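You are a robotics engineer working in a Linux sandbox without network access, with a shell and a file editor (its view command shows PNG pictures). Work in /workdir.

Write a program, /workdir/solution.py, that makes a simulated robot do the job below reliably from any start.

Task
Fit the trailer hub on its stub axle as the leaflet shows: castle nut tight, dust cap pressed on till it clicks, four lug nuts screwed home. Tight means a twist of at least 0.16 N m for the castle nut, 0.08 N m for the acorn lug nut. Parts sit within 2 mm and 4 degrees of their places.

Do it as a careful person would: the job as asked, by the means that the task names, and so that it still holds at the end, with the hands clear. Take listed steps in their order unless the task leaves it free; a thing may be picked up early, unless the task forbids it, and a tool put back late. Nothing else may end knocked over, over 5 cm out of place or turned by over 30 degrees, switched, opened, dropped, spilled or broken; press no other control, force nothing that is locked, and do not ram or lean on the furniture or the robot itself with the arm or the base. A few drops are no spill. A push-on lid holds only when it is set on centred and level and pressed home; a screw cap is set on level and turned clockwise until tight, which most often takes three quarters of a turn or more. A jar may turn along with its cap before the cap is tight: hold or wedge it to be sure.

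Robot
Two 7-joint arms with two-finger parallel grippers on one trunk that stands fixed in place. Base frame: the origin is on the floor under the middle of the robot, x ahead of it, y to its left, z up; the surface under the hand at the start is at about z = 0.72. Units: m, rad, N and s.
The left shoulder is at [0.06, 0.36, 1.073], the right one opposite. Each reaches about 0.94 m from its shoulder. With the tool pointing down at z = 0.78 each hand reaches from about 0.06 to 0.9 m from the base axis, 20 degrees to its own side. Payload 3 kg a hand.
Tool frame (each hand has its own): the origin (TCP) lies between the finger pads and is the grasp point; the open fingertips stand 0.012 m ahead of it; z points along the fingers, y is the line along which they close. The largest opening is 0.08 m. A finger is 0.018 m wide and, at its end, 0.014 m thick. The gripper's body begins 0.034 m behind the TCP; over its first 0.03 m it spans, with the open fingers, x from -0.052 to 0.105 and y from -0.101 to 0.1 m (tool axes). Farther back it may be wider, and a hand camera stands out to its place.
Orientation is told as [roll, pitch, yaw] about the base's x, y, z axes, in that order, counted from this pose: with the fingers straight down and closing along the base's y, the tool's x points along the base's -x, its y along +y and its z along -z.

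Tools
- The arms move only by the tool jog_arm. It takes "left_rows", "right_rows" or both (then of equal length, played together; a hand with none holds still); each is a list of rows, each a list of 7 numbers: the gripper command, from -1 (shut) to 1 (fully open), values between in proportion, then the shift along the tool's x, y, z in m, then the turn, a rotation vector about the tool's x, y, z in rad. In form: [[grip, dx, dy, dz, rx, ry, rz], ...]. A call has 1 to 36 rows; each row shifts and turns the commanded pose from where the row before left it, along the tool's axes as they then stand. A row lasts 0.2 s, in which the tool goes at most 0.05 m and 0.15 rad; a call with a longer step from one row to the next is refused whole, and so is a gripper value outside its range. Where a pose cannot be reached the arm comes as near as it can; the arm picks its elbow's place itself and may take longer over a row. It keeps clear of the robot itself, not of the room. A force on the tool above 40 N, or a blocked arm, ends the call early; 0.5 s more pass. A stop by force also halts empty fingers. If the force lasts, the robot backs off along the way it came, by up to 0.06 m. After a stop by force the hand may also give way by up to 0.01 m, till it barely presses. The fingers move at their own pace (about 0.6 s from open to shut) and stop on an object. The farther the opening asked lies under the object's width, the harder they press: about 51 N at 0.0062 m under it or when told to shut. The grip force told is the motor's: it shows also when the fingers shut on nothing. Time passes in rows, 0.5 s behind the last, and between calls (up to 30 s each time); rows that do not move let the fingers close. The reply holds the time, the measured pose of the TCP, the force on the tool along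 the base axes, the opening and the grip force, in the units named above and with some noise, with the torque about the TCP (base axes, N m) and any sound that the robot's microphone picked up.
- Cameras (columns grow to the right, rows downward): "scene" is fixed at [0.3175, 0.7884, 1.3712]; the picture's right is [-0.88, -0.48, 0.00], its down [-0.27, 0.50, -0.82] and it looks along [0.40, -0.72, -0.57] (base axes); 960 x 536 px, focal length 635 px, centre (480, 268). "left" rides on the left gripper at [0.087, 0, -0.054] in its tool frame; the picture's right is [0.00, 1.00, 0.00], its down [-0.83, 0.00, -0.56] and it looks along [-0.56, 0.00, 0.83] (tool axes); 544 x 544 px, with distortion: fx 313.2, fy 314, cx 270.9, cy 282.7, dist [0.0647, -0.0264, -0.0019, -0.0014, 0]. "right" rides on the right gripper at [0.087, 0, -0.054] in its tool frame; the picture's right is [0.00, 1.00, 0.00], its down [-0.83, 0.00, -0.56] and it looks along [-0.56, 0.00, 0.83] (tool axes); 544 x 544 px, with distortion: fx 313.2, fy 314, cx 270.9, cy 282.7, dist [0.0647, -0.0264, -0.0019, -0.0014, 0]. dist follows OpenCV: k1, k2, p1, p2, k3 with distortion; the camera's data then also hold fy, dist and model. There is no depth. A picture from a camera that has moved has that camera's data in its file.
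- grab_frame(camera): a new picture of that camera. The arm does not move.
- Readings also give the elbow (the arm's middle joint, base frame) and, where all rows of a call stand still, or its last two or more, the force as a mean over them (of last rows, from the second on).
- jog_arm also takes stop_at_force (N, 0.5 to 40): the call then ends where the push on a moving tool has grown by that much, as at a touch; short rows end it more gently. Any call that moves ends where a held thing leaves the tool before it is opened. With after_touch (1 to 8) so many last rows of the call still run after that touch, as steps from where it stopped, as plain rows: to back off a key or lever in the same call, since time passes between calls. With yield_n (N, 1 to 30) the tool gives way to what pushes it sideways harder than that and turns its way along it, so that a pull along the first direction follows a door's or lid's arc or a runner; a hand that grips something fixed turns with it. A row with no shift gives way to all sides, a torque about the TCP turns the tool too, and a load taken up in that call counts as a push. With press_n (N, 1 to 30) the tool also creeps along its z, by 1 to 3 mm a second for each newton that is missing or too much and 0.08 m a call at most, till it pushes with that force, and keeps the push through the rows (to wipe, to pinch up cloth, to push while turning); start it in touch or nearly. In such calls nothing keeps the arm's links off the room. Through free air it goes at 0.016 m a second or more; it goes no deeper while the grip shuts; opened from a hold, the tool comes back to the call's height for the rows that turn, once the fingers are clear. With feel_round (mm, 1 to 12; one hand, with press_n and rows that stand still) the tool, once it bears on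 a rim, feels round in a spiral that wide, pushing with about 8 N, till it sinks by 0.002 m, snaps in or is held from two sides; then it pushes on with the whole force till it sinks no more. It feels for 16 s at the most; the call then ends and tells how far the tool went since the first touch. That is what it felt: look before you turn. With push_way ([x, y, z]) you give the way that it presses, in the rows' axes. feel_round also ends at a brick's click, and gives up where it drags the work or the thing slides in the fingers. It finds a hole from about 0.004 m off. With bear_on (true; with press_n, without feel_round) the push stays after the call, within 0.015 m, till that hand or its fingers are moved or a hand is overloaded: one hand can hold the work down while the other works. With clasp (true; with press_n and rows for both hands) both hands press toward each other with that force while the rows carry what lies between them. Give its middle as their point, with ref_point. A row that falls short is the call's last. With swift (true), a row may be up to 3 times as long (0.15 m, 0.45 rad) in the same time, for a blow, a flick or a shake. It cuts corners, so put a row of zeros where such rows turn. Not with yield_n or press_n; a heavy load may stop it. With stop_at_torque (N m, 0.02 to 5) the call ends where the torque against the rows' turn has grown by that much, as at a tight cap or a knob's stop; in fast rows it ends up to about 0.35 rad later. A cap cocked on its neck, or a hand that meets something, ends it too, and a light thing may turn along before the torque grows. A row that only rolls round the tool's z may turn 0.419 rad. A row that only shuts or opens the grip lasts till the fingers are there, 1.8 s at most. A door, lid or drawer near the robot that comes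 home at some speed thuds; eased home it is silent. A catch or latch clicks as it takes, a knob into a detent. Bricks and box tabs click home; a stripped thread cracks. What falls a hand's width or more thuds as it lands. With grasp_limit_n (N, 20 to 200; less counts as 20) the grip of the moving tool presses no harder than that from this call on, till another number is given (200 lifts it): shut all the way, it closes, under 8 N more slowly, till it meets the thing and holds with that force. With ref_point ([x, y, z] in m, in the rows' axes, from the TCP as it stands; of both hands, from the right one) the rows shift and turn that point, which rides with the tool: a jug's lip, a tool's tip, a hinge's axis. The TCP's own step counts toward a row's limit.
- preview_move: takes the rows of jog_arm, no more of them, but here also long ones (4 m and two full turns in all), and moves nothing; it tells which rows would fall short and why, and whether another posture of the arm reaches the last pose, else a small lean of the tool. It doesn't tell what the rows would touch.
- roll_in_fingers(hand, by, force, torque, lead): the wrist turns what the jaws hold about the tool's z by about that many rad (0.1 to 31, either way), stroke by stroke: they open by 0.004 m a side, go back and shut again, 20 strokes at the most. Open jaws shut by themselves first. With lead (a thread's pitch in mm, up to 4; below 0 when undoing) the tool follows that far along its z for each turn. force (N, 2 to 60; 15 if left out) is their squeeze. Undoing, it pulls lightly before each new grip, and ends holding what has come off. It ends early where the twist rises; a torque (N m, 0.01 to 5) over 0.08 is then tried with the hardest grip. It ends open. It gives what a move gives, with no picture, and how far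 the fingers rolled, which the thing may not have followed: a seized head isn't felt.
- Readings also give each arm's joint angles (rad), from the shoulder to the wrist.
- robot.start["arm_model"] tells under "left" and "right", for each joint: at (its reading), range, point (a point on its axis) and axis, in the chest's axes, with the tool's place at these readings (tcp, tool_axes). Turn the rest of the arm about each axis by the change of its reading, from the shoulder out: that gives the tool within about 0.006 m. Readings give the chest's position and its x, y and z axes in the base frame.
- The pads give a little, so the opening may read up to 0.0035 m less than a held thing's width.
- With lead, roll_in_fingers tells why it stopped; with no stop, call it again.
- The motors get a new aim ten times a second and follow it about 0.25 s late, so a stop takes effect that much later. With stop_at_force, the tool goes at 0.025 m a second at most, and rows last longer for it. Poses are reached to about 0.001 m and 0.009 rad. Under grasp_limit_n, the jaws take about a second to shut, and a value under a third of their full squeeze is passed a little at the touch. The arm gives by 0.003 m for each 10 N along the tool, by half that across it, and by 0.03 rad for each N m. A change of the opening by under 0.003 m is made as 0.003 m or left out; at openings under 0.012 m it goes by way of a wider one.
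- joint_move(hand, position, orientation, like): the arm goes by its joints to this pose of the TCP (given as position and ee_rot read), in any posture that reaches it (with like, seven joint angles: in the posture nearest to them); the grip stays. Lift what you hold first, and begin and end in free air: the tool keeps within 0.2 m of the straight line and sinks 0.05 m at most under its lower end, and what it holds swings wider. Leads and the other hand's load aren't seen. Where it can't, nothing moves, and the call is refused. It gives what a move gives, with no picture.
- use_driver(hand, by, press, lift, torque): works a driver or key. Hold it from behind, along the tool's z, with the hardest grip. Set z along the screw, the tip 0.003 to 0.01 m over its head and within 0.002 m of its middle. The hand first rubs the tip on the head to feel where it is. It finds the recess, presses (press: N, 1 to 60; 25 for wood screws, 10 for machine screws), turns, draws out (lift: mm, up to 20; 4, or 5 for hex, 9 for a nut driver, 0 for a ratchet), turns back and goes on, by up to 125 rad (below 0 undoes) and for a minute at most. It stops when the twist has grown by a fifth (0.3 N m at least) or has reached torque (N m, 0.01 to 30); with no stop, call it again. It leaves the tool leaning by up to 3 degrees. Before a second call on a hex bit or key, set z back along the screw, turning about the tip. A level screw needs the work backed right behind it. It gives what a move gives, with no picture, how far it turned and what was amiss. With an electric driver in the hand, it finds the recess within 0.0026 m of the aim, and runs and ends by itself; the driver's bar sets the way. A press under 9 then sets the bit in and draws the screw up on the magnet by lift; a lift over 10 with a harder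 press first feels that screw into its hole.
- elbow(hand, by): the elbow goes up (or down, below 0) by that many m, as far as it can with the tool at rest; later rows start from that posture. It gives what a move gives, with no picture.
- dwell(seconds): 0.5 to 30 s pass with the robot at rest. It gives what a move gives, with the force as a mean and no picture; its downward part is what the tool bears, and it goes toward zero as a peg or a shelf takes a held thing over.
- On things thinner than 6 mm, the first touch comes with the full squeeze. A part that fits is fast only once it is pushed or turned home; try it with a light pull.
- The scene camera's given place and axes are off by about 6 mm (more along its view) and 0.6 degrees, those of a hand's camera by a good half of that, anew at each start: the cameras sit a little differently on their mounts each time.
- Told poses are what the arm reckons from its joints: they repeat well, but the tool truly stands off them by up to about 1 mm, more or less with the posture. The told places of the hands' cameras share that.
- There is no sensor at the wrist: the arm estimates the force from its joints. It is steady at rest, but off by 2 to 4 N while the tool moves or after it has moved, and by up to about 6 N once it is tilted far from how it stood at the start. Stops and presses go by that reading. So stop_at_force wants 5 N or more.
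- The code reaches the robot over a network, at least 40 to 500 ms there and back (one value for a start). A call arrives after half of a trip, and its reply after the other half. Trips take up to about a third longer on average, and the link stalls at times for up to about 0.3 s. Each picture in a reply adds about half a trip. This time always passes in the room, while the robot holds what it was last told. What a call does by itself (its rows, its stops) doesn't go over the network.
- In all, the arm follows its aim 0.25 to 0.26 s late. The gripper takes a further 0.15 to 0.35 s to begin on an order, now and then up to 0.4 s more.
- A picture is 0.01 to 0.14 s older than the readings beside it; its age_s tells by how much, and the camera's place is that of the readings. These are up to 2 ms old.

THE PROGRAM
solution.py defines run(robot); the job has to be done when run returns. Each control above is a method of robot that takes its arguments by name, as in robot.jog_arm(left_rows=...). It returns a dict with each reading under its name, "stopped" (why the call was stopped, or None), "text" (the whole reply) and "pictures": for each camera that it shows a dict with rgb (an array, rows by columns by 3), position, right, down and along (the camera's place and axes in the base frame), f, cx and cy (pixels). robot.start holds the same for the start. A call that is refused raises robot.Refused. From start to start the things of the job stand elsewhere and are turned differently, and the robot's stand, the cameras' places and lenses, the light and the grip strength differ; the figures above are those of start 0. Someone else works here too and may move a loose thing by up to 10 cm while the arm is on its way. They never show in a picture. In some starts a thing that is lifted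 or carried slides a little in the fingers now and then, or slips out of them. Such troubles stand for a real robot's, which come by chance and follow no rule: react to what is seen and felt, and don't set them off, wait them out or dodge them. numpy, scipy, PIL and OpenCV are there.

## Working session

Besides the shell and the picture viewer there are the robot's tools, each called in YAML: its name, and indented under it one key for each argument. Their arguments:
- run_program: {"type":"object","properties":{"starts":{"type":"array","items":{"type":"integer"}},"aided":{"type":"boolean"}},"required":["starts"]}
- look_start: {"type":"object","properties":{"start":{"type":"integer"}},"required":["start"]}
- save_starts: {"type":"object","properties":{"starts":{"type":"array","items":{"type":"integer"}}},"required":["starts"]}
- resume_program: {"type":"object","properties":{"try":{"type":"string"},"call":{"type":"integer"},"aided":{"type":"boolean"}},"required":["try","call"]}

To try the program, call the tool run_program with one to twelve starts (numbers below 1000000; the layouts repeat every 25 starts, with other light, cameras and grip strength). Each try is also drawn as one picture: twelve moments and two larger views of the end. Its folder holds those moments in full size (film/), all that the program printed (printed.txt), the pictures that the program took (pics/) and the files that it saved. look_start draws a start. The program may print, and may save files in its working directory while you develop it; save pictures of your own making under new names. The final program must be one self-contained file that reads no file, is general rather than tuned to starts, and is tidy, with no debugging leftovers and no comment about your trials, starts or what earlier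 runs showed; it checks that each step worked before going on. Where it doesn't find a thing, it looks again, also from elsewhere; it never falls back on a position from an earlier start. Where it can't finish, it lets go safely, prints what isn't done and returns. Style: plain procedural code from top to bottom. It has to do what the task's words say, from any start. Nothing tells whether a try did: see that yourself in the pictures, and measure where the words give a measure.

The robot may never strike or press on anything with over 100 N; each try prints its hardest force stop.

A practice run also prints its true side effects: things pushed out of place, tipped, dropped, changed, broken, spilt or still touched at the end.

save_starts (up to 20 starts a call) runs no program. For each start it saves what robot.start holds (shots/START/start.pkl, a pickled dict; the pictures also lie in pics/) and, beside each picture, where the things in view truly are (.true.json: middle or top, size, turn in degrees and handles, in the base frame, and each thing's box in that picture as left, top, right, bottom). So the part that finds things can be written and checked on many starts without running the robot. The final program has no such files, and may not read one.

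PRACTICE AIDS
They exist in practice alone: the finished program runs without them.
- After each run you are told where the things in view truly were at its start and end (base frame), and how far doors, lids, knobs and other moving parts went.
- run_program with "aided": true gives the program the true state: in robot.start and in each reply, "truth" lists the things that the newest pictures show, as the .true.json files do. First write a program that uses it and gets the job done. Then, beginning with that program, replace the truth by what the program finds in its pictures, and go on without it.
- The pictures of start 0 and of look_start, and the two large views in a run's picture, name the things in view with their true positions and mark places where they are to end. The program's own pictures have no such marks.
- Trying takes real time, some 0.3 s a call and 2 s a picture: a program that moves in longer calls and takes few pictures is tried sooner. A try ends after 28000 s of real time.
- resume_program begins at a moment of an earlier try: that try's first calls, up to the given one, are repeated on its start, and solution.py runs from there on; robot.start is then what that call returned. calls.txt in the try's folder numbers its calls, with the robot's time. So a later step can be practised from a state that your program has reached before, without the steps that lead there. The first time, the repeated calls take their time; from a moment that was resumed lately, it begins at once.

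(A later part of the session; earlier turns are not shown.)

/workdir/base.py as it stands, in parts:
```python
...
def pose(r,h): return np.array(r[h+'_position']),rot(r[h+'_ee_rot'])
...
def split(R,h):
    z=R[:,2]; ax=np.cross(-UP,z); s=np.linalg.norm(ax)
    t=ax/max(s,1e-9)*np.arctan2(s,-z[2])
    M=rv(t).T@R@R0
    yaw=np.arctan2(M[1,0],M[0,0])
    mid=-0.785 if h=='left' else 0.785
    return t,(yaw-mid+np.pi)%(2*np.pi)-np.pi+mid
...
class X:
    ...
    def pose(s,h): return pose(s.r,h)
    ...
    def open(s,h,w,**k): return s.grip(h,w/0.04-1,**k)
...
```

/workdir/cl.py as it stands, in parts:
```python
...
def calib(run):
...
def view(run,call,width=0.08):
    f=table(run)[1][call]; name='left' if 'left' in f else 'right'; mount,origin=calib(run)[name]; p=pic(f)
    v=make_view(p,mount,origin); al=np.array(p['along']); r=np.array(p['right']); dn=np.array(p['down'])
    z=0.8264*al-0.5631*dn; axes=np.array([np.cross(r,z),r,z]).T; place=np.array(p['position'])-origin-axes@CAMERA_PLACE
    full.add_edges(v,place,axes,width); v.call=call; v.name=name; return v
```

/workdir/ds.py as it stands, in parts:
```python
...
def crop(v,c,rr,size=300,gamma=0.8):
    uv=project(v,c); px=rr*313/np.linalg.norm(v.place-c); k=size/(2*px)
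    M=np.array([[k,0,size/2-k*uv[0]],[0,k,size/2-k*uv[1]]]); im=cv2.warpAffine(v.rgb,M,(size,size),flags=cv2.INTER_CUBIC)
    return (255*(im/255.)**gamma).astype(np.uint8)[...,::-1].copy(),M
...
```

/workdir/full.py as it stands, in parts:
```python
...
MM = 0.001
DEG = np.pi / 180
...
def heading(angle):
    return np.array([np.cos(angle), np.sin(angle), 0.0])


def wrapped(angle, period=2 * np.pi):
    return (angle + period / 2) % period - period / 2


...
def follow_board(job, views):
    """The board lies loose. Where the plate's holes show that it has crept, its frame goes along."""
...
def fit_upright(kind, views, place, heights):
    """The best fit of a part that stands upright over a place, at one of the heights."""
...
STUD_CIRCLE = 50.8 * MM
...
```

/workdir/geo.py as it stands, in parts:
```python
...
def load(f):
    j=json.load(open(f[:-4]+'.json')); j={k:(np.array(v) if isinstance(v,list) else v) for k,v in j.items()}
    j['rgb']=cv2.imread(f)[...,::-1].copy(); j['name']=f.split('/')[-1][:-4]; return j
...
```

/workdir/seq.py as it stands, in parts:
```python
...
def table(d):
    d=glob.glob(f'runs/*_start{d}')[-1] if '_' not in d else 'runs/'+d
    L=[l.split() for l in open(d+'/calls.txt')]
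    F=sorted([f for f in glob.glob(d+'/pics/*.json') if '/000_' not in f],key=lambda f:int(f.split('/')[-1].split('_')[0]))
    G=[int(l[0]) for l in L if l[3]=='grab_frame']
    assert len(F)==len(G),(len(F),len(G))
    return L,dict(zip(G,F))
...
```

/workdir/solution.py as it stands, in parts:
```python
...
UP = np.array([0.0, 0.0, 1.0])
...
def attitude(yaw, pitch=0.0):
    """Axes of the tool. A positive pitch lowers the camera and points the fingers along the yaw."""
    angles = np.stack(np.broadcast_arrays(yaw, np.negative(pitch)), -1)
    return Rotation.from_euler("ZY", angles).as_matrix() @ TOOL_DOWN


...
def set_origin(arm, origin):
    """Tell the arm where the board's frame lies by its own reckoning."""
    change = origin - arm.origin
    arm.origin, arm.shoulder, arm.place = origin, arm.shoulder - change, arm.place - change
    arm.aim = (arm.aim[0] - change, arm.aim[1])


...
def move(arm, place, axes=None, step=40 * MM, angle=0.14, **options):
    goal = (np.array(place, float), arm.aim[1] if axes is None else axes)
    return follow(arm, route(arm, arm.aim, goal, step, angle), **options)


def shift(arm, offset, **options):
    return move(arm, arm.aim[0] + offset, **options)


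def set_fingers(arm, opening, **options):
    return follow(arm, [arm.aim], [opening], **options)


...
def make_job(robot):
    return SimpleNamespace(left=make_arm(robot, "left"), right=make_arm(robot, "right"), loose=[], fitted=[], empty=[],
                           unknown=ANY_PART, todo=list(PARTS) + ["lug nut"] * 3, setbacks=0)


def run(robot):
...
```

run_program:
  starts: [440,447,405,407,421]

```text
start 440: the program ran to its end; ended at 1973 s after 1014 calls; force stops 0; side effects: none; picture: runs/057_start440/film.png
truly, at the start (base frame, m): grease seal middle [0.66, 0.285, 0.743], turned -90.0 degrees; taper bearing middle [0.66, 0.365, 0.747], turned -90.0 degrees; taper bearing middle [0.66, -0.045, 0.747], turned -90.0 degrees; alloy trailer hub middle [0.854, 0.33, 0.77], turned -11.0 degrees; spindle washer middle [0.66, -0.125, 0.741], turned -90.0 degrees; castle nut middle [0.609, -0.263, 0.733], turned 103.0 degrees; dust cap middle [0.627, 0.095, 0.75], turned 13.0 degrees; acorn lug nut middle [0.621, 0.172, 0.742], turned -90.0 degrees; acorn lug nut middle [0.768, -0.159, 0.742], turned 88.0 degrees; acorn lug nut middle [0.592, -0.137, 0.742], turned 136.0 degrees; acorn lug nut middle [0.622, -0.212, 0.742], turned 7.0 degrees; stub axle middle [0.765, 0.12, 0.795], turned -90.0 degrees; trailer hub board middle [0.755, 0.12, 0.734], turned -90.0 degrees
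truly, at the end (base frame, m): alloy trailer hub middle [0.765, 0.118, 0.801], turned 90.0 degrees; dust cap middle [0.765, 0.118, 0.85], turned 130.0 degrees; acorn lug nut middle [0.729, 0.083, 0.81], turned 133.0 degrees; acorn lug nut middle [0.801, 0.154, 0.81], turned -46.0 degrees; acorn lug nut middle [0.8, 0.082, 0.81], turned -136.0 degrees; acorn lug nut middle [0.729, 0.154, 0.81], turned 29.0 degrees
The hub is fitted.

start 447: the program ran to its end; ended at 1780 s after 986 calls; force stops 0; side effects: none; picture: runs/057_start447/film.png
truly, at the start (base frame, m): grease seal middle [0.71, 0.335, 0.743], turned -90.0 degrees; taper bearing middle [0.71, 0.415, 0.747], turned -90.0 degrees; taper bearing middle [0.71, 0.005, 0.747], turned -90.0 degrees; alloy trailer hub middle [0.688, 0.51, 0.77], turned -8.0 degrees; spindle washer middle [0.71, -0.075, 0.741], turned -90.0 degrees; castle nut middle [0.863, -0.113, 0.739], turned 40.0 degrees; dust cap middle [0.648, -0.126, 0.75], turned 91.0 degrees; acorn lug nut middle [0.762, -0.071, 0.742], turned -23.0 degrees; acorn lug nut middle [0.749, -0.212, 0.731], turned 110.0 degrees; acorn lug nut middle [0.667, -0.06, 0.742], turned 103.0 degrees; acorn lug nut middle [0.817, -0.058, 0.742], turned -76.0 degrees
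truly, at the end (base frame, m): alloy trailer hub middle [0.815, 0.168, 0.801], turned 90.0 degrees; dust cap middle [0.815, 0.168, 0.85], turned -94.0 degrees; acorn lug nut middle [0.779, 0.204, 0.81], turned 43.0 degrees; acorn lug nut middle [0.779, 0.132, 0.81], turned 135.0 degrees; acorn lug nut middle [0.85, 0.204, 0.81], turned -61.0 degrees
The hub is fitted.

start 405: the program ran to its end; ended at 2155 s after 1267 calls; force stops 0; side effects: none; picture: runs/057_start405/film.png
truly, at the start (base frame, m): grease seal middle [0.66, 0.335, 0.743], turned -90.0 degrees; taper bearing middle [0.66, 0.415, 0.747], turned -90.0 degrees; taper bearing middle [0.66, 0.005, 0.747], turned -90.0 degrees; alloy trailer hub middle [0.787, 0.359, 0.77], turned -48.0 degrees; spindle washer middle [0.66, -0.075, 0.741], turned -90.0 degrees; castle nut middle [0.895, -0.093, 0.739], turned 89.0 degrees; dust cap middle [0.601, 0.107, 0.75], turned 30.0 degrees; acorn lug nut middle [0.715, -0.116, 0.742], turned 1.0 degrees; acorn lug nut middle [0.685, -0.171, 0.742], turned 146.0 degrees; acorn lug nut middle [0.87, 0.014, 0.742], turned -131.0 degrees; acorn lug nut middle [0.604, -0.12, 0.742], turned -161.0 degrees; stub axle middle [0.765, 0.17, 0.795], turned -90.0 degrees; trailer hub board middle [0.755, 0.17, 0.734], turned -90.0 degrees
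truly, at the end (base frame, m): alloy trailer hub middle [0.765, 0.169, 0.801], turned 89.0 degrees; dust cap middle [0.765, 0.169, 0.85], turned 142.0 degrees; acorn lug nut middle [0.801, 0.204, 0.81], turned -46.0 degrees; acorn lug nut middle [0.729, 0.205, 0.81], turned 164.0 degrees; acorn lug nut middle [0.728, 0.133, 0.81], turned 134.0 degrees
The inner bearing has left the hand; looking for it.
The inner bearing has left the hand; looking for it.
The dust cap has left the hand; looking for it.
The lug nut has left the hand; looking for it.
The hub is fitted.

start 407: the program ran to its end; ended at 2078 s after 1066 calls; force stops 0; side effects: none; picture: runs/057_start407/film.png
truly, at the start (base frame, m): grease seal middle [0.66, 0.285, 0.743], turned -90.0 degrees; taper bearing middle [0.66, 0.365, 0.747], turned -90.0 degrees; taper bearing middle [0.66, -0.045, 0.747], turned -90.0 degrees; alloy trailer hub middle [0.832, 0.388, 0.77], turned 69.0 degrees; spindle washer middle [0.66, -0.125, 0.741], turned -90.0 degrees; castle nut middle [0.787, -0.262, 0.727], turned -111.0 degrees; dust cap middle [0.671, -0.208, 0.75], turned -87.0 degrees; acorn lug nut middle [0.827, -0.196, 0.742], turned -110.0 degrees; acorn lug nut middle [0.599, -0.119, 0.742], turned 90.0 degrees; acorn lug nut middle [0.72, 0.237, 0.742], turned -50.0 degrees; acorn lug nut middle [0.715, 0.005, 0.742], turned -27.0 degrees; stub axle middle [0.765, 0.12, 0.795], turned -90.0 degrees; trailer hub board middle [0.755, 0.12, 0.734], turned -90.0 degrees
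truly, at the end (base frame, m): alloy trailer hub middle [0.765, 0.118, 0.801], turned 179.0 degrees; dust cap middle [0.765, 0.118, 0.85], turned 30.0 degrees; acorn lug nut middle [0.801, 0.153, 0.81], turned -62.0 degrees; acorn lug nut middle [0.728, 0.083, 0.81], turned 118.0 degrees; acorn lug nut middle [0.73, 0.154, 0.81], turned 29.0 degrees; acorn lug nut middle [0.8, 0.081, 0.81], turned -151.0 degrees
The hub is fitted.

start 421: the program ran to its end; ended at 1823 s after 932 calls; force stops 0; side effects: none; picture: runs/057_start421/film.png
truly, at the start (base frame, m): grease seal middle [0.66, 0.285, 0.743], turned -90.0 degrees; taper bearing middle [0.66, 0.365, 0.747], turned -90.0 degrees; taper bearing middle [0.66, -0.045, 0.747], turned -90.0 degrees; alloy trailer hub middle [0.764, 0.364, 0.77], turned -90.0 degrees; spindle washer middle [0.66, -0.125, 0.741], turned -90.0 degrees; castle nut middle [0.677, -0.263, 0.727], turned 79.0 degrees; dust cap middle [0.75, -0.216, 0.75], turned -24.0 degrees; acorn lug nut middle [0.894, 0.208, 0.742], turned 157.0 degrees; acorn lug nut middle [0.596, -0.259, 0.734], turned -157.0 degrees; acorn lug nut middle [0.609, 0.058, 0.742], turned -59.0 degrees; acorn lug nut middle [0.823, -0.219, 0.742], turned -61.0 degrees; stub axle middle [0.765, 0.12, 0.795], turned -90.0 degrees; trailer hub board middle [0.755, 0.12, 0.734], turned -90.0 degrees
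truly, at the end (base frame, m): alloy trailer hub middle [0.764, 0.118, 0.801], turned 0.0 degrees; dust cap middle [0.764, 0.118, 0.85], turned 64.0 degrees; acorn lug nut middle [0.8, 0.082, 0.81], turned -137.0 degrees; acorn lug nut middle [0.728, 0.155, 0.81], turned 44.0 degrees; acorn lug nut middle [0.728, 0.083, 0.81], turned 133.0 degrees; acorn lug nut middle [0.8, 0.154, 0.81], turned -46.0 degrees
The hub is fitted.
```

```bash
cd /workdir; cmp solution.py full.py && cmp solution.py runs/057_start421/solution.py && echo same; ls runs | tail -6; cat last.py; export OMP_NUM_THREADS=1 OPENBLAS_NUM_THREADS=1; python last.py 447 405
```

```text
same
056_start422
057_start405
057_start407
057_start421
057_start440
057_start447
import sys,glob,re
from PIL import Image,ImageDraw
rows=[]
for d in sys.argv[1:]:
    d=glob.glob(f'runs/*_start{d}')[-1]
    fs=sorted(glob.glob(d+'/pics/*_left.png'),key=lambda f:int(f.split('/')[-1].split('_')[0]))[-3:]
    ims=[Image.open(f).convert('RGB').crop((92,72,452,432)) for f in fs]
    sc=Image.open(sorted(glob.glob(d+'/film/*.png'))[-1]).convert('RGB'); ims.append(sc.resize((645,360)))
    row=Image.new('RGB',(1725,360)); x=0
    for im in ims: row.paste(im,(x,0)); x+=im.width
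    ImageDraw.Draw(row).text((4,4),d,fill='yellow'); rows.append(row)
out=Image.new('RGB',(1725,360*len(rows)))
for i,r in enumerate(rows): out.paste(r,(0,360*i))
out.save('v/a.png')
```

View /workdir/v/a.png

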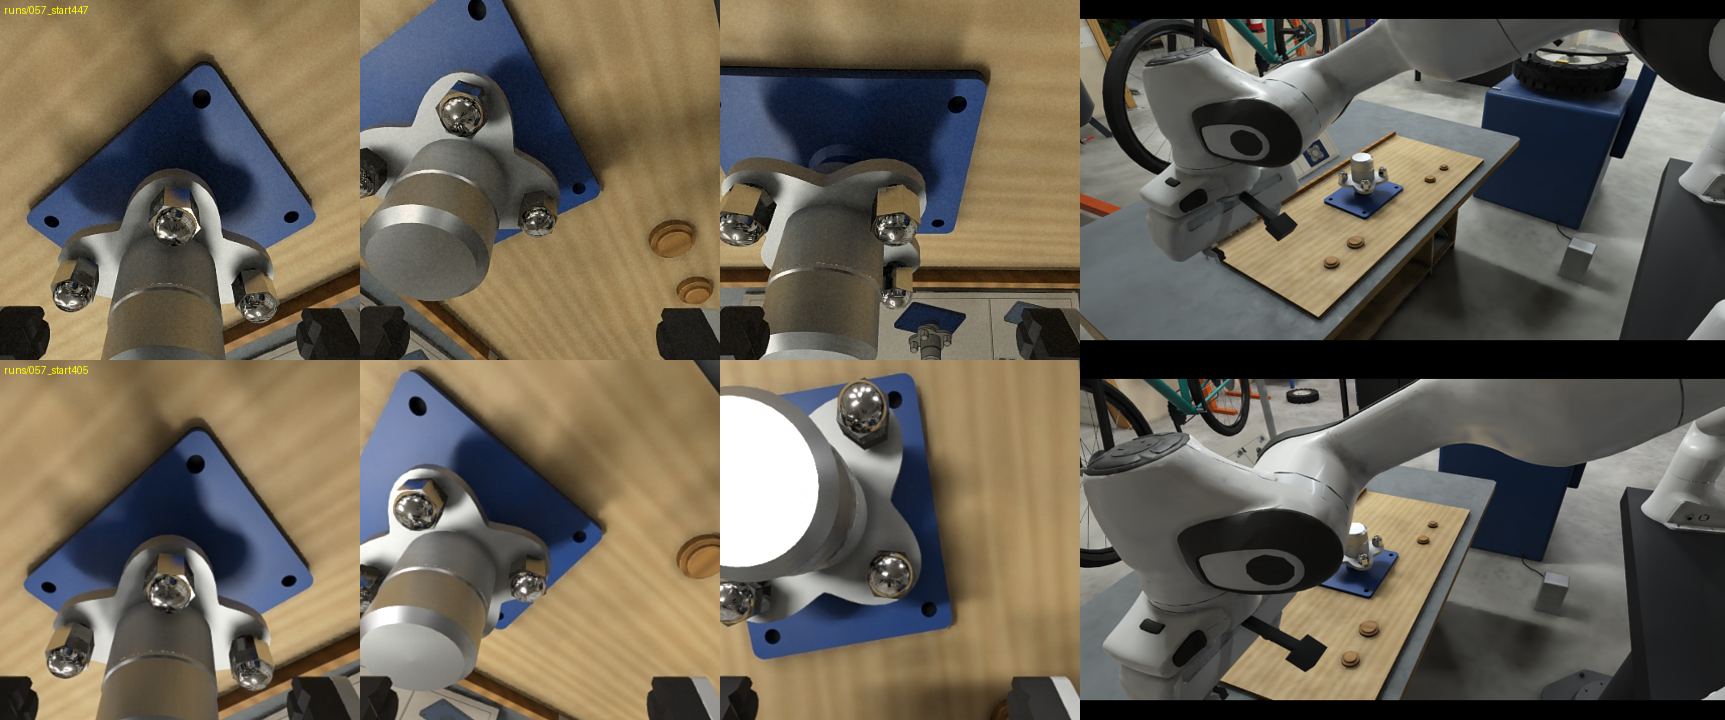

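```bash
cd /workdir && export OMP_NUM_THREADS=1 OPENBLAS_NUM_THREADS=1; cat > hidden.py <<'E'
# pictures after each nut was screwed down; fits the height of the nuts at the side studs before the last turn
import sys,cl
from PIL import Image,ImageDraw
from full import *
rows=[]
for s in sys.argv[1:]:
    L,P=cl.table(s); G=sorted(P); t={int(l[0]):float(l[1]) for l in L}
    after=[i for i in range(1,len(G)) if t[G[i]]-t[G[i-1]]>110][-4:]
    row=Image.new('RGB',(1440,360)); hs=[]
    for k,i in enumerate(after):
        views=[cl.view(s,c) for c in G[i:i+3]]
        arm=lambda:SimpleNamespace(origin=np.zeros(3),shoulder=np.zeros(3),place=np.zeros(3),aim=(np.zeros(3),0))
        follow_board(SimpleNamespace(left=arm(),right=arm()),views)
        hub=fit_upright('capped hub',views,np.zeros(3),np.array([0.069])); a=135*DEG+wrapped(np.arctan2(hub.pose[1][1,0],hub.pose[1][0,0]),90*DEG)
        n=fit_upright('lug nut',views,hub.pose[0]+STUD_CIRCLE*heading(a),np.arange(76,97,2)*MM); hs.append('%.1f(sh%.2f)'%(n.pose[0][2]/MM,n.share))
        im=Image.open(P[G[i]][:-4]+'png').convert('RGB').crop((92,92,452,452)); ImageDraw.Draw(im).text((4,4),f'{s} nut {k+1} call {G[i]}',fill='yellow'); row.paste(im,(360*k,0))
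    print(s,'height of each nut after tightening, mm over the board:',*hs); rows.append(row)
out=Image.new('RGB',(1440,360*len(rows)))
for i,r in enumerate(rows): out.paste(r,(0,360*i))
out.save('v/a.png')
E
python hidden.py 447 405
```

```text
447 height of each nut after tightening, mm over the board: 78.0(sh0.28) 77.9(sh0.28) 78.3(sh0.32) 78.0(sh0.30)
405 height of each nut after tightening, mm over the board: 76.6(sh0.34) 76.9(sh0.32) 77.1(sh0.29) 76.8(sh0.29)
```

View /workdir/v/a.png

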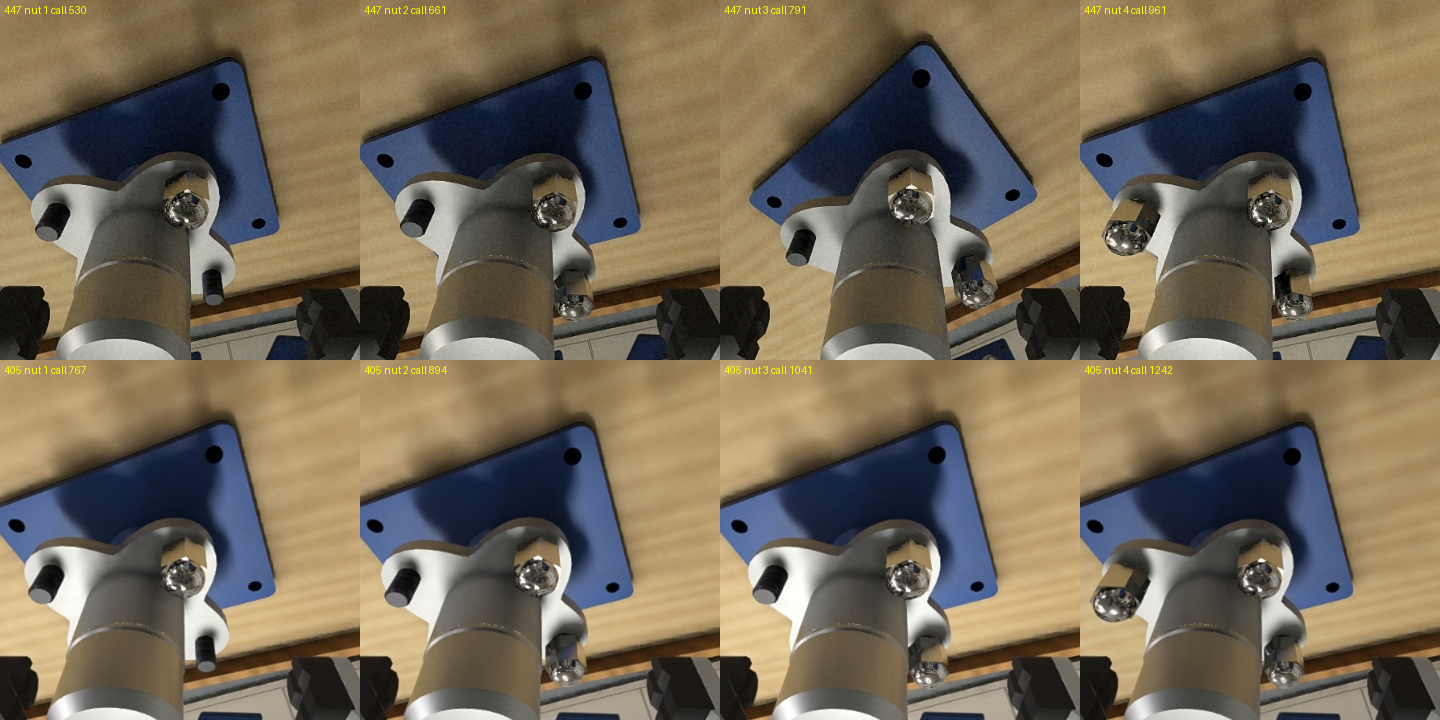

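```bash
cd /workdir && for s in 423 438 439 403 410; do ls -d runs/*_start$s shots/$s 2>/dev/null; done; echo checked; cmp solution.py runs/057_start421/solution.py && echo same
```

```text
checked
same
```

run_program:
  starts: [423,438,439,403,410]

```text
start 423: the program ran to its end; ended at 2336 s after 1304 calls; force stops 0; side effects: none; picture: runs/058_start423/film.png
truly, at the start (base frame, m): grease seal middle [0.66, 0.335, 0.743], turned -90.0 degrees; taper bearing middle [0.66, 0.415, 0.747], turned -90.0 degrees; taper bearing middle [0.66, 0.005, 0.747], turned -90.0 degrees; alloy trailer hub middle [0.817, 0.45, 0.77], turned -41.0 degrees; spindle washer middle [0.66, -0.075, 0.741], turned -90.0 degrees; castle nut middle [0.775, -0.071, 0.739], turned 11.0 degrees; dust cap middle [0.581, -0.187, 0.745], turned -175.0 degrees; acorn lug nut middle [0.57, -0.088, 0.731], turned 5.0 degrees; acorn lug nut middle [0.603, 0.039, 0.742], turned 179.0 degrees; acorn lug nut middle [0.867, -0.068, 0.742], turned 114.0 degrees; acorn lug nut middle [0.569, -0.034, 0.731], turned 82.0 degrees
truly, at the end (base frame, m): alloy trailer hub middle [0.765, 0.168, 0.801], turned 92.0 degrees; dust cap middle [0.765, 0.168, 0.85], turned 68.0 degrees; acorn lug nut middle [0.8, 0.205, 0.81], turned -45.0 degrees; acorn lug nut middle [0.73, 0.131, 0.81], turned 77.0 degrees; acorn lug nut middle [0.728, 0.203, 0.81], turned 36.0 degrees; acorn lug nut middle [0.802, 0.133, 0.81], turned -133.0 degrees
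The dust cap has left the hand; looking for it.
The lug nut has left the hand; looking for it.
The lug nut has left the hand; looking for it.
The lug nut has left the hand; looking for it.
The hub is fitted.

start 438: the program ran to its end; ended at 1961 s after 1075 calls; force stops 0; side effects: none; picture: runs/058_start438/film.png
truly, at the start (base frame, m): grease seal middle [0.66, 0.285, 0.743], turned -90.0 degrees; taper bearing middle [0.66, 0.365, 0.747], turned -90.0 degrees; taper bearing middle [0.66, -0.045, 0.747], turned -90.0 degrees; alloy trailer hub middle [0.776, 0.379, 0.77], turned 113.0 degrees; spindle washer middle [0.66, -0.125, 0.741], turned -90.0 degrees; castle nut middle [0.695, -0.257, 0.734], turned -30.0 degrees; dust cap middle [0.786, -0.134, 0.75], turned -73.0 degrees; acorn lug nut middle [0.871, 0.072, 0.742], turned 107.0 degrees; acorn lug nut middle [0.613, 0.137, 0.742], turned -166.0 degrees; acorn lug nut middle [0.799, -0.259, 0.731], turned -64.0 degrees; acorn lug nut middle [0.568, -0.251, 0.73], turned 25.0 degrees; stub axle middle [0.765, 0.12, 0.795], turned -90.0 degrees; trailer hub board middle [0.755, 0.12, 0.734], turned -90.0 degrees
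truly, at the end (base frame, m): alloy trailer hub middle [0.765, 0.118, 0.801], turned -90.0 degrees; dust cap middle [0.765, 0.118, 0.85], turned -24.0 degrees; acorn lug nut middle [0.73, 0.081, 0.81], turned 136.0 degrees; acorn lug nut middle [0.801, 0.082, 0.81], turned -150.0 degrees; acorn lug nut middle [0.729, 0.153, 0.81], turned -13.0 degrees; acorn lug nut middle [0.801, 0.154, 0.81], turned 14.0 degrees
The hub is fitted.

start 439: the program ran to its end; ended at 2318 s after 1059 calls; force stops 0; side effects: none; picture: runs/058_start439/film.png
truly, at the start (base frame, m): grease seal middle [0.66, 0.185, 0.743], turned -90.0 degrees; taper bearing middle [0.66, 0.265, 0.747], turned -90.0 degrees; taper bearing middle [0.66, -0.145, 0.747], turned -90.0 degrees; alloy trailer hub middle [0.821, 0.276, 0.77], turned 135.0 degrees; spindle washer middle [0.66, -0.225, 0.741], turned -90.0 degrees; castle nut middle [0.623, -0.344, 0.739], turned 43.0 degrees; dust cap middle [0.884, -0.202, 0.75], turned -167.0 degrees; acorn lug nut middle [0.568, 0.013, 0.73], turned 24.0 degrees; acorn lug nut middle [0.827, -0.279, 0.742], turned -90.0 degrees; acorn lug nut middle [0.647, -0.014, 0.742], turned -171.0 degrees; acorn lug nut middle [0.572, -0.069, 0.731], turned -180.0 degrees; stub axle middle [0.765, 0.02, 0.795], turned -90.0 degrees; trailer hub board middle [0.755, 0.02, 0.734], turned -90.0 degrees
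truly, at the end (base frame, m): alloy trailer hub middle [0.764, 0.018, 0.801], turned -90.0 degrees; dust cap middle [0.764, 0.019, 0.851], turned -40.0 degrees; acorn lug nut middle [0.728, 0.054, 0.81], turned 103.0 degrees; acorn lug nut middle [0.8, 0.054, 0.81], turned -46.0 degrees; acorn lug nut middle [0.728, -0.018, 0.81], turned 133.0 degrees; acorn lug nut middle [0.8, -0.017, 0.81], turned -135.0 degrees
The hub is fitted.

start 403: the program ran to its end; ended at 1959 s after 968 calls; force stops 0; side effects: none; picture: runs/058_start403/film.png
truly, at the start (base frame, m): grease seal middle [0.71, 0.285, 0.743], turned -90.0 degrees; taper bearing middle [0.71, 0.365, 0.747], turned -90.0 degrees; taper bearing middle [0.71, -0.045, 0.747], turned -90.0 degrees; alloy trailer hub middle [0.82, 0.289, 0.77], turned -51.0 degrees; spindle washer middle [0.71, -0.125, 0.741], turned -90.0 degrees; castle nut middle [0.641, 0.038, 0.739], turned -123.0 degrees; dust cap middle [0.624, -0.208, 0.747], turned 4.0 degrees; acorn lug nut middle [0.694, 0.111, 0.742], turned 12.0 degrees; acorn lug nut middle [0.907, -0.123, 0.742], turned -75.0 degrees; acorn lug nut middle [0.653, -0.031, 0.742], turned -113.0 degrees; acorn lug nut middle [0.77, -0.23, 0.742], turned 106.0 degrees; stub axle middle [0.815, 0.12, 0.795], turned -90.0 degrees
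truly, at the end (base frame, m): alloy trailer hub middle [0.814, 0.119, 0.801], turned 90.0 degrees; dust cap middle [0.814, 0.119, 0.85], turned 90.0 degrees; acorn lug nut middle [0.778, 0.154, 0.81], turned 30.0 degrees; acorn lug nut middle [0.779, 0.083, 0.81], turned 135.0 degrees; acorn lug nut middle [0.85, 0.083, 0.81], turned -148.0 degrees; acorn lug nut middle [0.85, 0.155, 0.81], turned -60.0 degrees
The lug nut has left the hand; looking for it.
The washer has left the hand; looking for it.
The hub is fitted.

start 410: the program ran to its end; ended at 2227 s after 1048 calls; force stops 0; side effects: none; picture: runs/058_start410/film.png
truly, at the start (base frame, m): grease seal middle [0.66, 0.235, 0.743], turned -90.0 degrees; taper bearing middle [0.66, 0.315, 0.747], turned -90.0 degrees; taper bearing middle [0.66, -0.095, 0.747], turned -90.0 degrees; alloy trailer hub middle [0.832, 0.347, 0.77], turned -23.0 degrees; spindle washer middle [0.66, -0.175, 0.741], turned -90.0 degrees; castle nut middle [0.723, -0.138, 0.739], turned -100.0 degrees; dust cap middle [0.616, -0.313, 0.745], turned -46.0 degrees; acorn lug nut middle [0.804, 0.247, 0.742], turned -42.0 degrees; acorn lug nut middle [0.643, -0.004, 0.742], turned 80.0 degrees; acorn lug nut middle [0.894, -0.135, 0.742], turned -77.0 degrees; acorn lug nut middle [0.823, -0.074, 0.742], turned 28.0 degrees; stub axle middle [0.765, 0.07, 0.795], turned -90.0 degrees; trailer hub board middle [0.755, 0.07, 0.734], turned -90.0 degrees
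truly, at the end (base frame, m): alloy trailer hub middle [0.765, 0.069, 0.801], turned 90.0 degrees; dust cap middle [0.765, 0.069, 0.85], turned 160.0 degrees; acorn lug nut middle [0.8, 0.032, 0.81], turned -151.0 degrees; acorn lug nut middle [0.801, 0.104, 0.81], turned -61.0 degrees; acorn lug nut middle [0.729, 0.105, 0.81], turned 29.0 degrees; acorn lug nut middle [0.728, 0.033, 0.81], turned 119.0 degrees
The hub is fitted.
```

```bash
cd /workdir && export OMP_NUM_THREADS=1 OPENBLAS_NUM_THREADS=1; for d in runs/057_* runs/058_*; do cmp -s solution.py $d/solution.py && echo -n "same " || echo -n "DIFF "; done; echo; grep -c "left the hand" runs/05[78]_*/printed.txt; grep -n "open(\|pickle\|truth\|np.load\|imread\|print(" solution.py; grep -n -i "start [0-9]\|trial\|debug\|earlier run" solution.py; awk 'length>120' solution.py | wc -l; python last.py 423 438 439 403 410
```

```text
same same same same same same same same same same 
runs/057_start405/printed.txt:4
runs/057_start407/printed.txt:0
runs/057_start421/printed.txt:0
runs/057_start440/printed.txt:0
runs/057_start447/printed.txt:0
runs/058_start403/printed.txt:2
runs/058_start410/printed.txt:0
runs/058_start423/printed.txt:4
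runs/058_start438/printed.txt:0
runs/058_start439/printed.txt:0
1354:        print(f"The {held.kind} has left the hand; looking for it.")
1877:        print("A move was refused:", refusal)
1881:    print("The hub is fitted." if done else "Not done: " + (", ".join(job.todo) or "turning the hub to its angle"))
0
```

View /workdir/v/a.png

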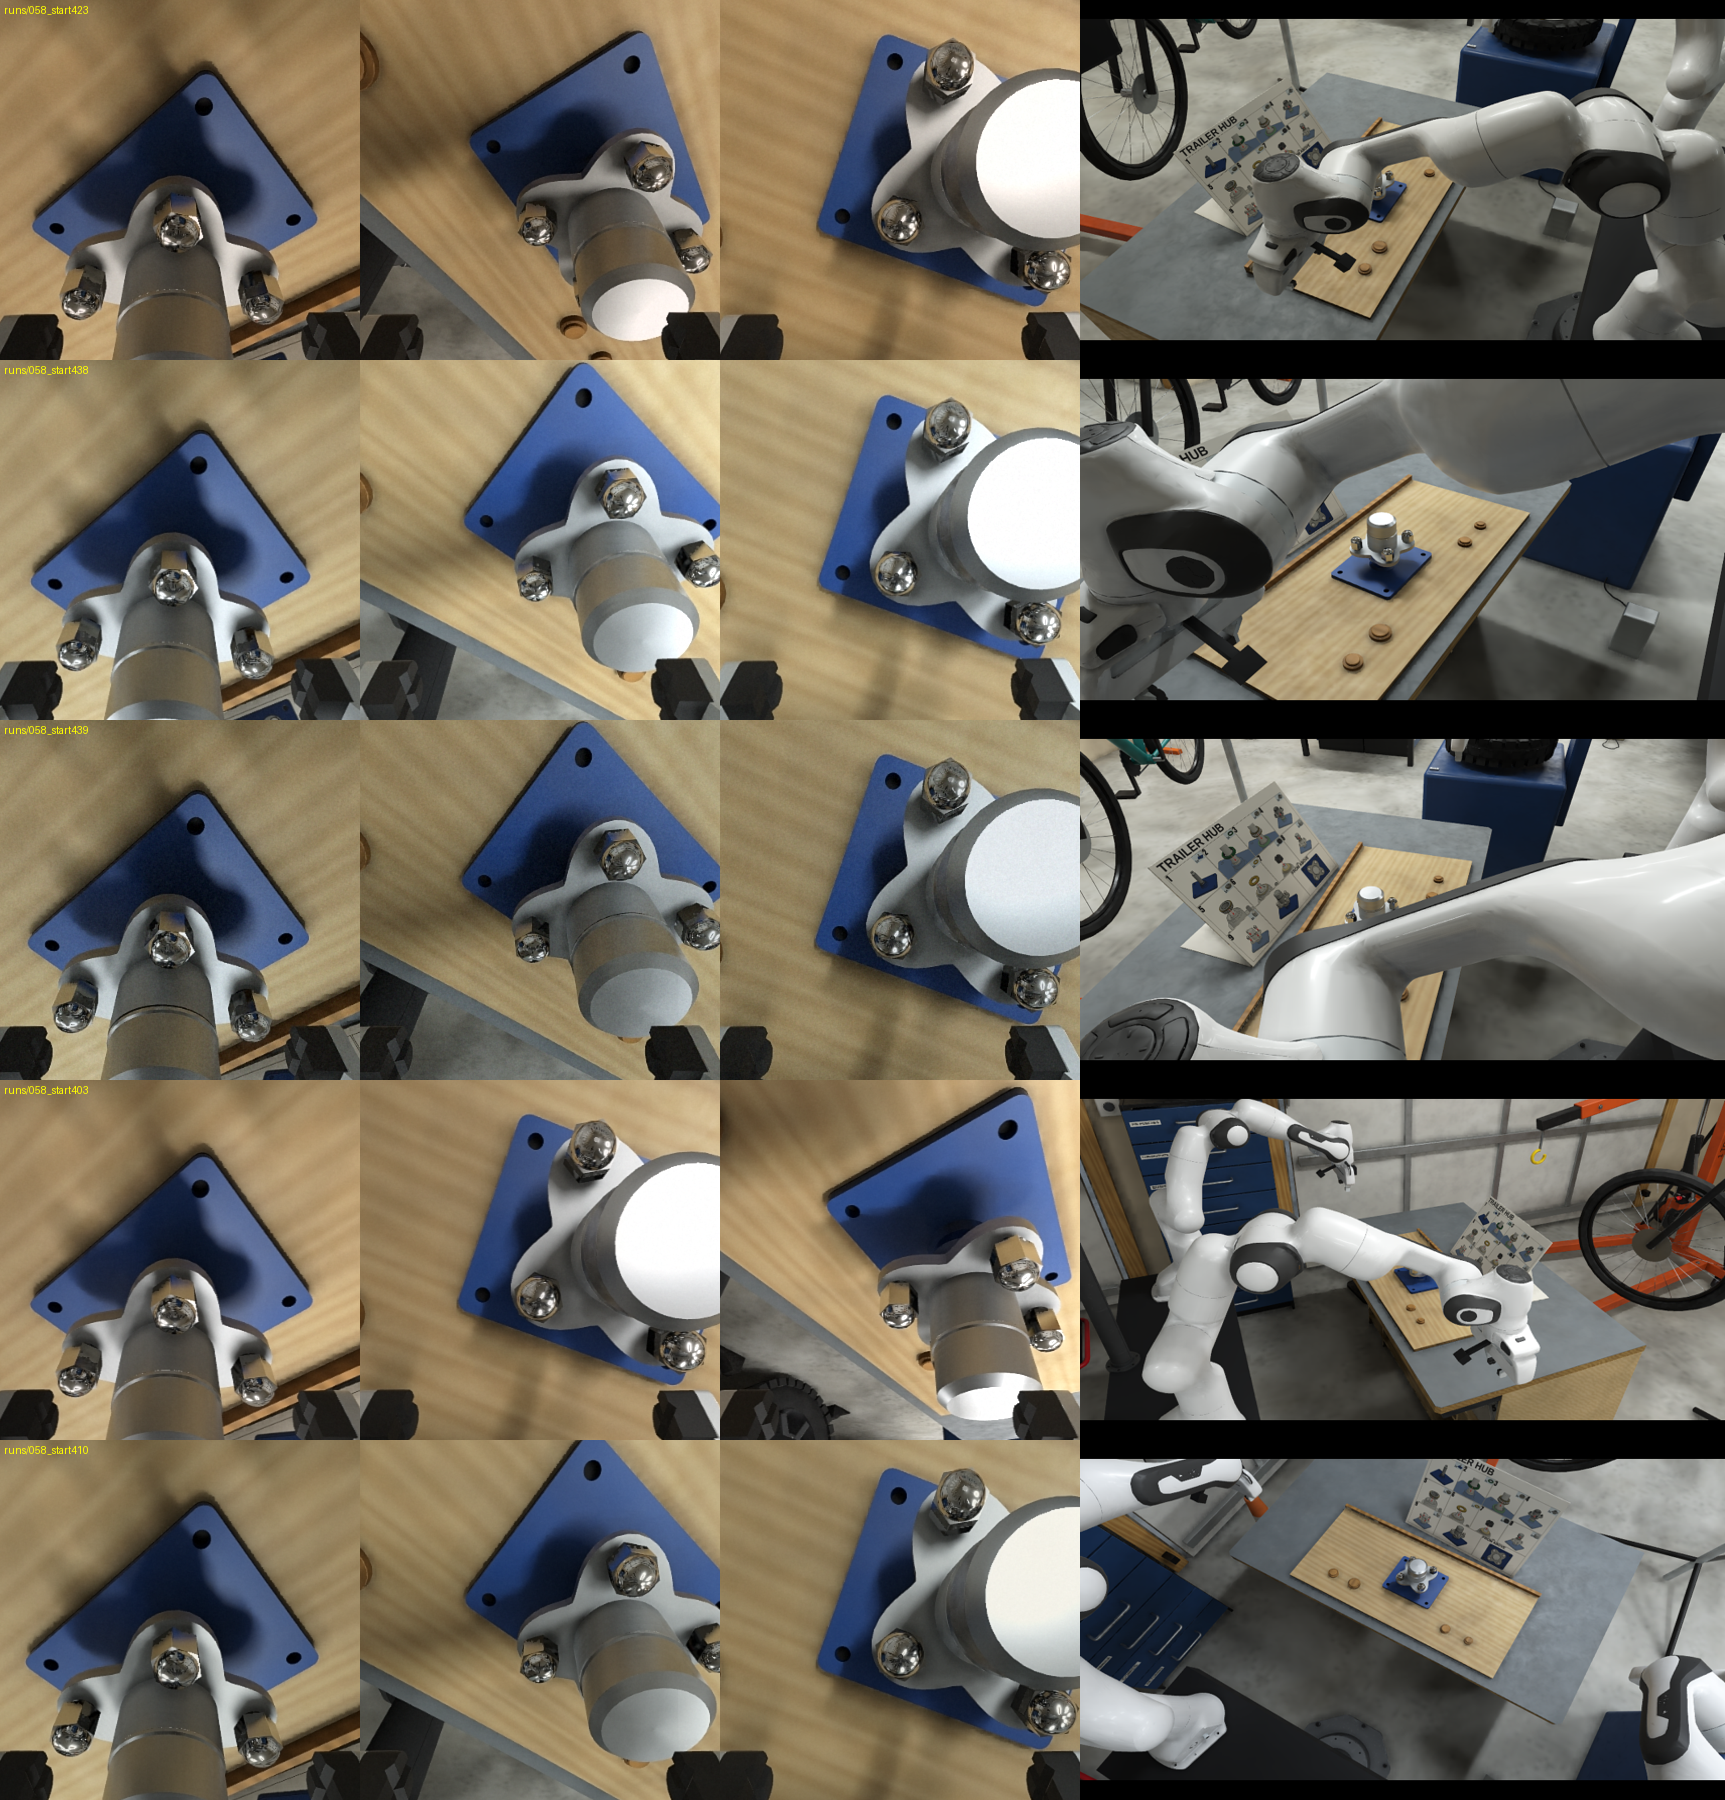

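```bash
cd /workdir && export OMP_NUM_THREADS=1 OPENBLAS_NUM_THREADS=1; cp solution.py final_solution.py; python - <<'E'
import cl,pickle
L,P=cl.table('439'); G=sorted(P); t={int(l[0]):float(l[1]) for l in L}
after=[G[i] for i in range(1,len(G)) if t[G[i]]-t[G[i-1]]>110][-4:]; print(after)
pickle.dump(cl.calib('439'),open('cal439.pkl','wb'))
import subprocess; print(subprocess.run(['python','seq.py','439',str(after[0]-240),str(after[0]-75)],capture_output=True,text=True).stdout)
E
```

```text
[568, 694, 859, 1034]
jjjpjjjjjjjjjjjjjjjjjjjjjjjjjjjjjjjjjjpj 368:684sL(672,-58,226) pj 371:688sL(673,96,225) jMpj 376:699sR(760,-202,125) pj 379:705sR(895,-210,182) pj 382:710sR(822,-310,126) pj 385:715sR(783,-205,72) jjjpjjjjjMpj 398:751sL(536,69,154) pj 401:755sL(645,161,154) pj 404:759sL(722,70,154) pj 407:766sL(584,143,117) jjjpj 413:777sL(678,20,221) jjjjjjjjpjjjjjjjpj 432:808sL(666,20,262) pj 435:813sL(782,115,263) pj 438:816sL(684,132,204) pj 441:820sL(608,56,176) pj 444:824sL(695,-1,260) jMpj 449:838sR(567,-14,129) pj 452:844sR(684,-44,146) pj 455:848sR(592,-108,104) pj 458:853sR(562,-28,107) jjjpjjjjjMpj 471:888sL(548,-31,131) pj 474:892sL(670,39,131) pj 477:897sL(732,-68,106) pj 480:903sL(638,-9,157) jjjpj 486:917sL(655,130,83) jjjjjjj
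```

```bash
cd /workdir && cat > exp/pull.py <<'E'

def run(robot):
    import pickle
    print([l for l in robot.start['text'].split('\n') if 'heard' in l or 'left_force' in l or 'stopped' in l])
    cal=pickle.load(open('/workdir/cal439.pkl','rb')); job=make_job(robot); arm=job.left
    arm.mount=cal['left'][0]; set_origin(arm,cal['left'][1]); arm.opening=0
    def cap():
        q=robot.grab_frame(camera='left'); t=q['truth']; t=t['things'] if isinstance(t,dict) else t
        return [(x['name'][:8],x['centre'],x['tilt']) for x in t if 'cap' in x['name'] or 'alloy' in x['name']]
    move(arm,0.19*UP,attitude(0.0),step=15*MM); set_fingers(arm,76*MM); print('after press',cap())
    move(arm,0.126*UP,step=10*MM,stop_at_force=7); set_fingers(arm,0,grasp_limit_n=20)
    f0=robot.dwell(seconds=1)['left_force']; print('gripped',arm.width,f0,cap())
    for n in range(2):
        shift(arm,1.2*MM*UP); print('pull',robot.dwell(seconds=1)['left_force'],cap())
    set_fingers(arm,76*MM); move(arm,0.19*UP,step=15*MM); print('let go',cap())
E
cat final_solution.py exp/pull.py > solution.py
```

```text
(no output)
```

resume_program:
  try: "058_start439"
  call: 428
  aided: true

```text
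start 439: the program ran to its end; ended at 828 s after 16 calls; force stops 0; side effects: none; picture: runs/059_start439/film.png
truly, at the start (base frame, m): grease seal middle [0.66, 0.185, 0.743], turned -90.0 degrees; taper bearing middle [0.66, 0.265, 0.747], turned -90.0 degrees; taper bearing middle [0.66, -0.145, 0.747], turned -90.0 degrees; alloy trailer hub middle [0.821, 0.276, 0.77], turned 135.0 degrees; spindle washer middle [0.66, -0.225, 0.741], turned -90.0 degrees; castle nut middle [0.623, -0.344, 0.739], turned 43.0 degrees; dust cap middle [0.884, -0.202, 0.75], turned -167.0 degrees; acorn lug nut middle [0.568, 0.013, 0.73], turned 24.0 degrees; acorn lug nut middle [0.827, -0.279, 0.742], turned -90.0 degrees; acorn lug nut middle [0.647, -0.014, 0.742], turned -171.0 degrees; acorn lug nut middle [0.572, -0.069, 0.731], turned -180.0 degrees; stub axle middle [0.765, 0.02, 0.795], turned -90.0 degrees; trailer hub board middle [0.755, 0.02, 0.734], turned -90.0 degrees
truly, at the end (base frame, m): alloy trailer hub middle [0.765, 0.02, 0.801], turned 179.0 degrees; dust cap middle [0.766, 0.019, 0.851], turned -132.0 degrees; acorn lug nut middle [0.568, 0.013, 0.73], turned 24.0 degrees; acorn lug nut middle [0.827, -0.279, 0.742], turned -90.0 degrees; acorn lug nut middle [0.647, -0.014, 0.742], turned -171.0 degrees; acorn lug nut middle [0.572, -0.069, 0.731], turned -180.0 degrees; stub axle middle [0.765, 0.02, 0.795], turned -90.0 degrees; trailer hub board middle [0.755, 0.02, 0.734], turned -90.0 degrees; trailer hub leaflet middle [1.059, -0.03, 0.853], turned -95.0 degrees
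['left_force: [-4.8, 1.8, 22.9]']
after press [('alloy tr', [0.765, 0.019, 0.801], 0), ('dust cap', [0.766, 0.019, 0.851], 0)]
gripped 0.0577 [1.1, 1.2, 0.8] [('alloy tr', [0.765, 0.019, 0.801], 0), ('dust cap', [0.766, 0.019, 0.851], 0)]
pull [1.2, 0.9, 0.3] [('alloy tr', [0.765, 0.02, 0.801], 0), ('dust cap', [0.766, 0.019, 0.851], 0)]
pull [1.1, 0.9, -2.6] [('alloy tr', [0.765, 0.02, 0.801], 0), ('dust cap', [0.766, 0.019, 0.851], 0)]
let go [('alloy tr', [0.765, 0.02, 0.801], 0), ('dust cap', [0.766, 0.019, 0.851], 0)]
```

```bash
cd /workdir && cp final_solution.py solution.py && cmp solution.py runs/058_start439/solution.py && cmp solution.py runs/057_start440/solution.py && echo "solution.py restored to the tested file"
```

```text
solution.py restored to the tested file
```

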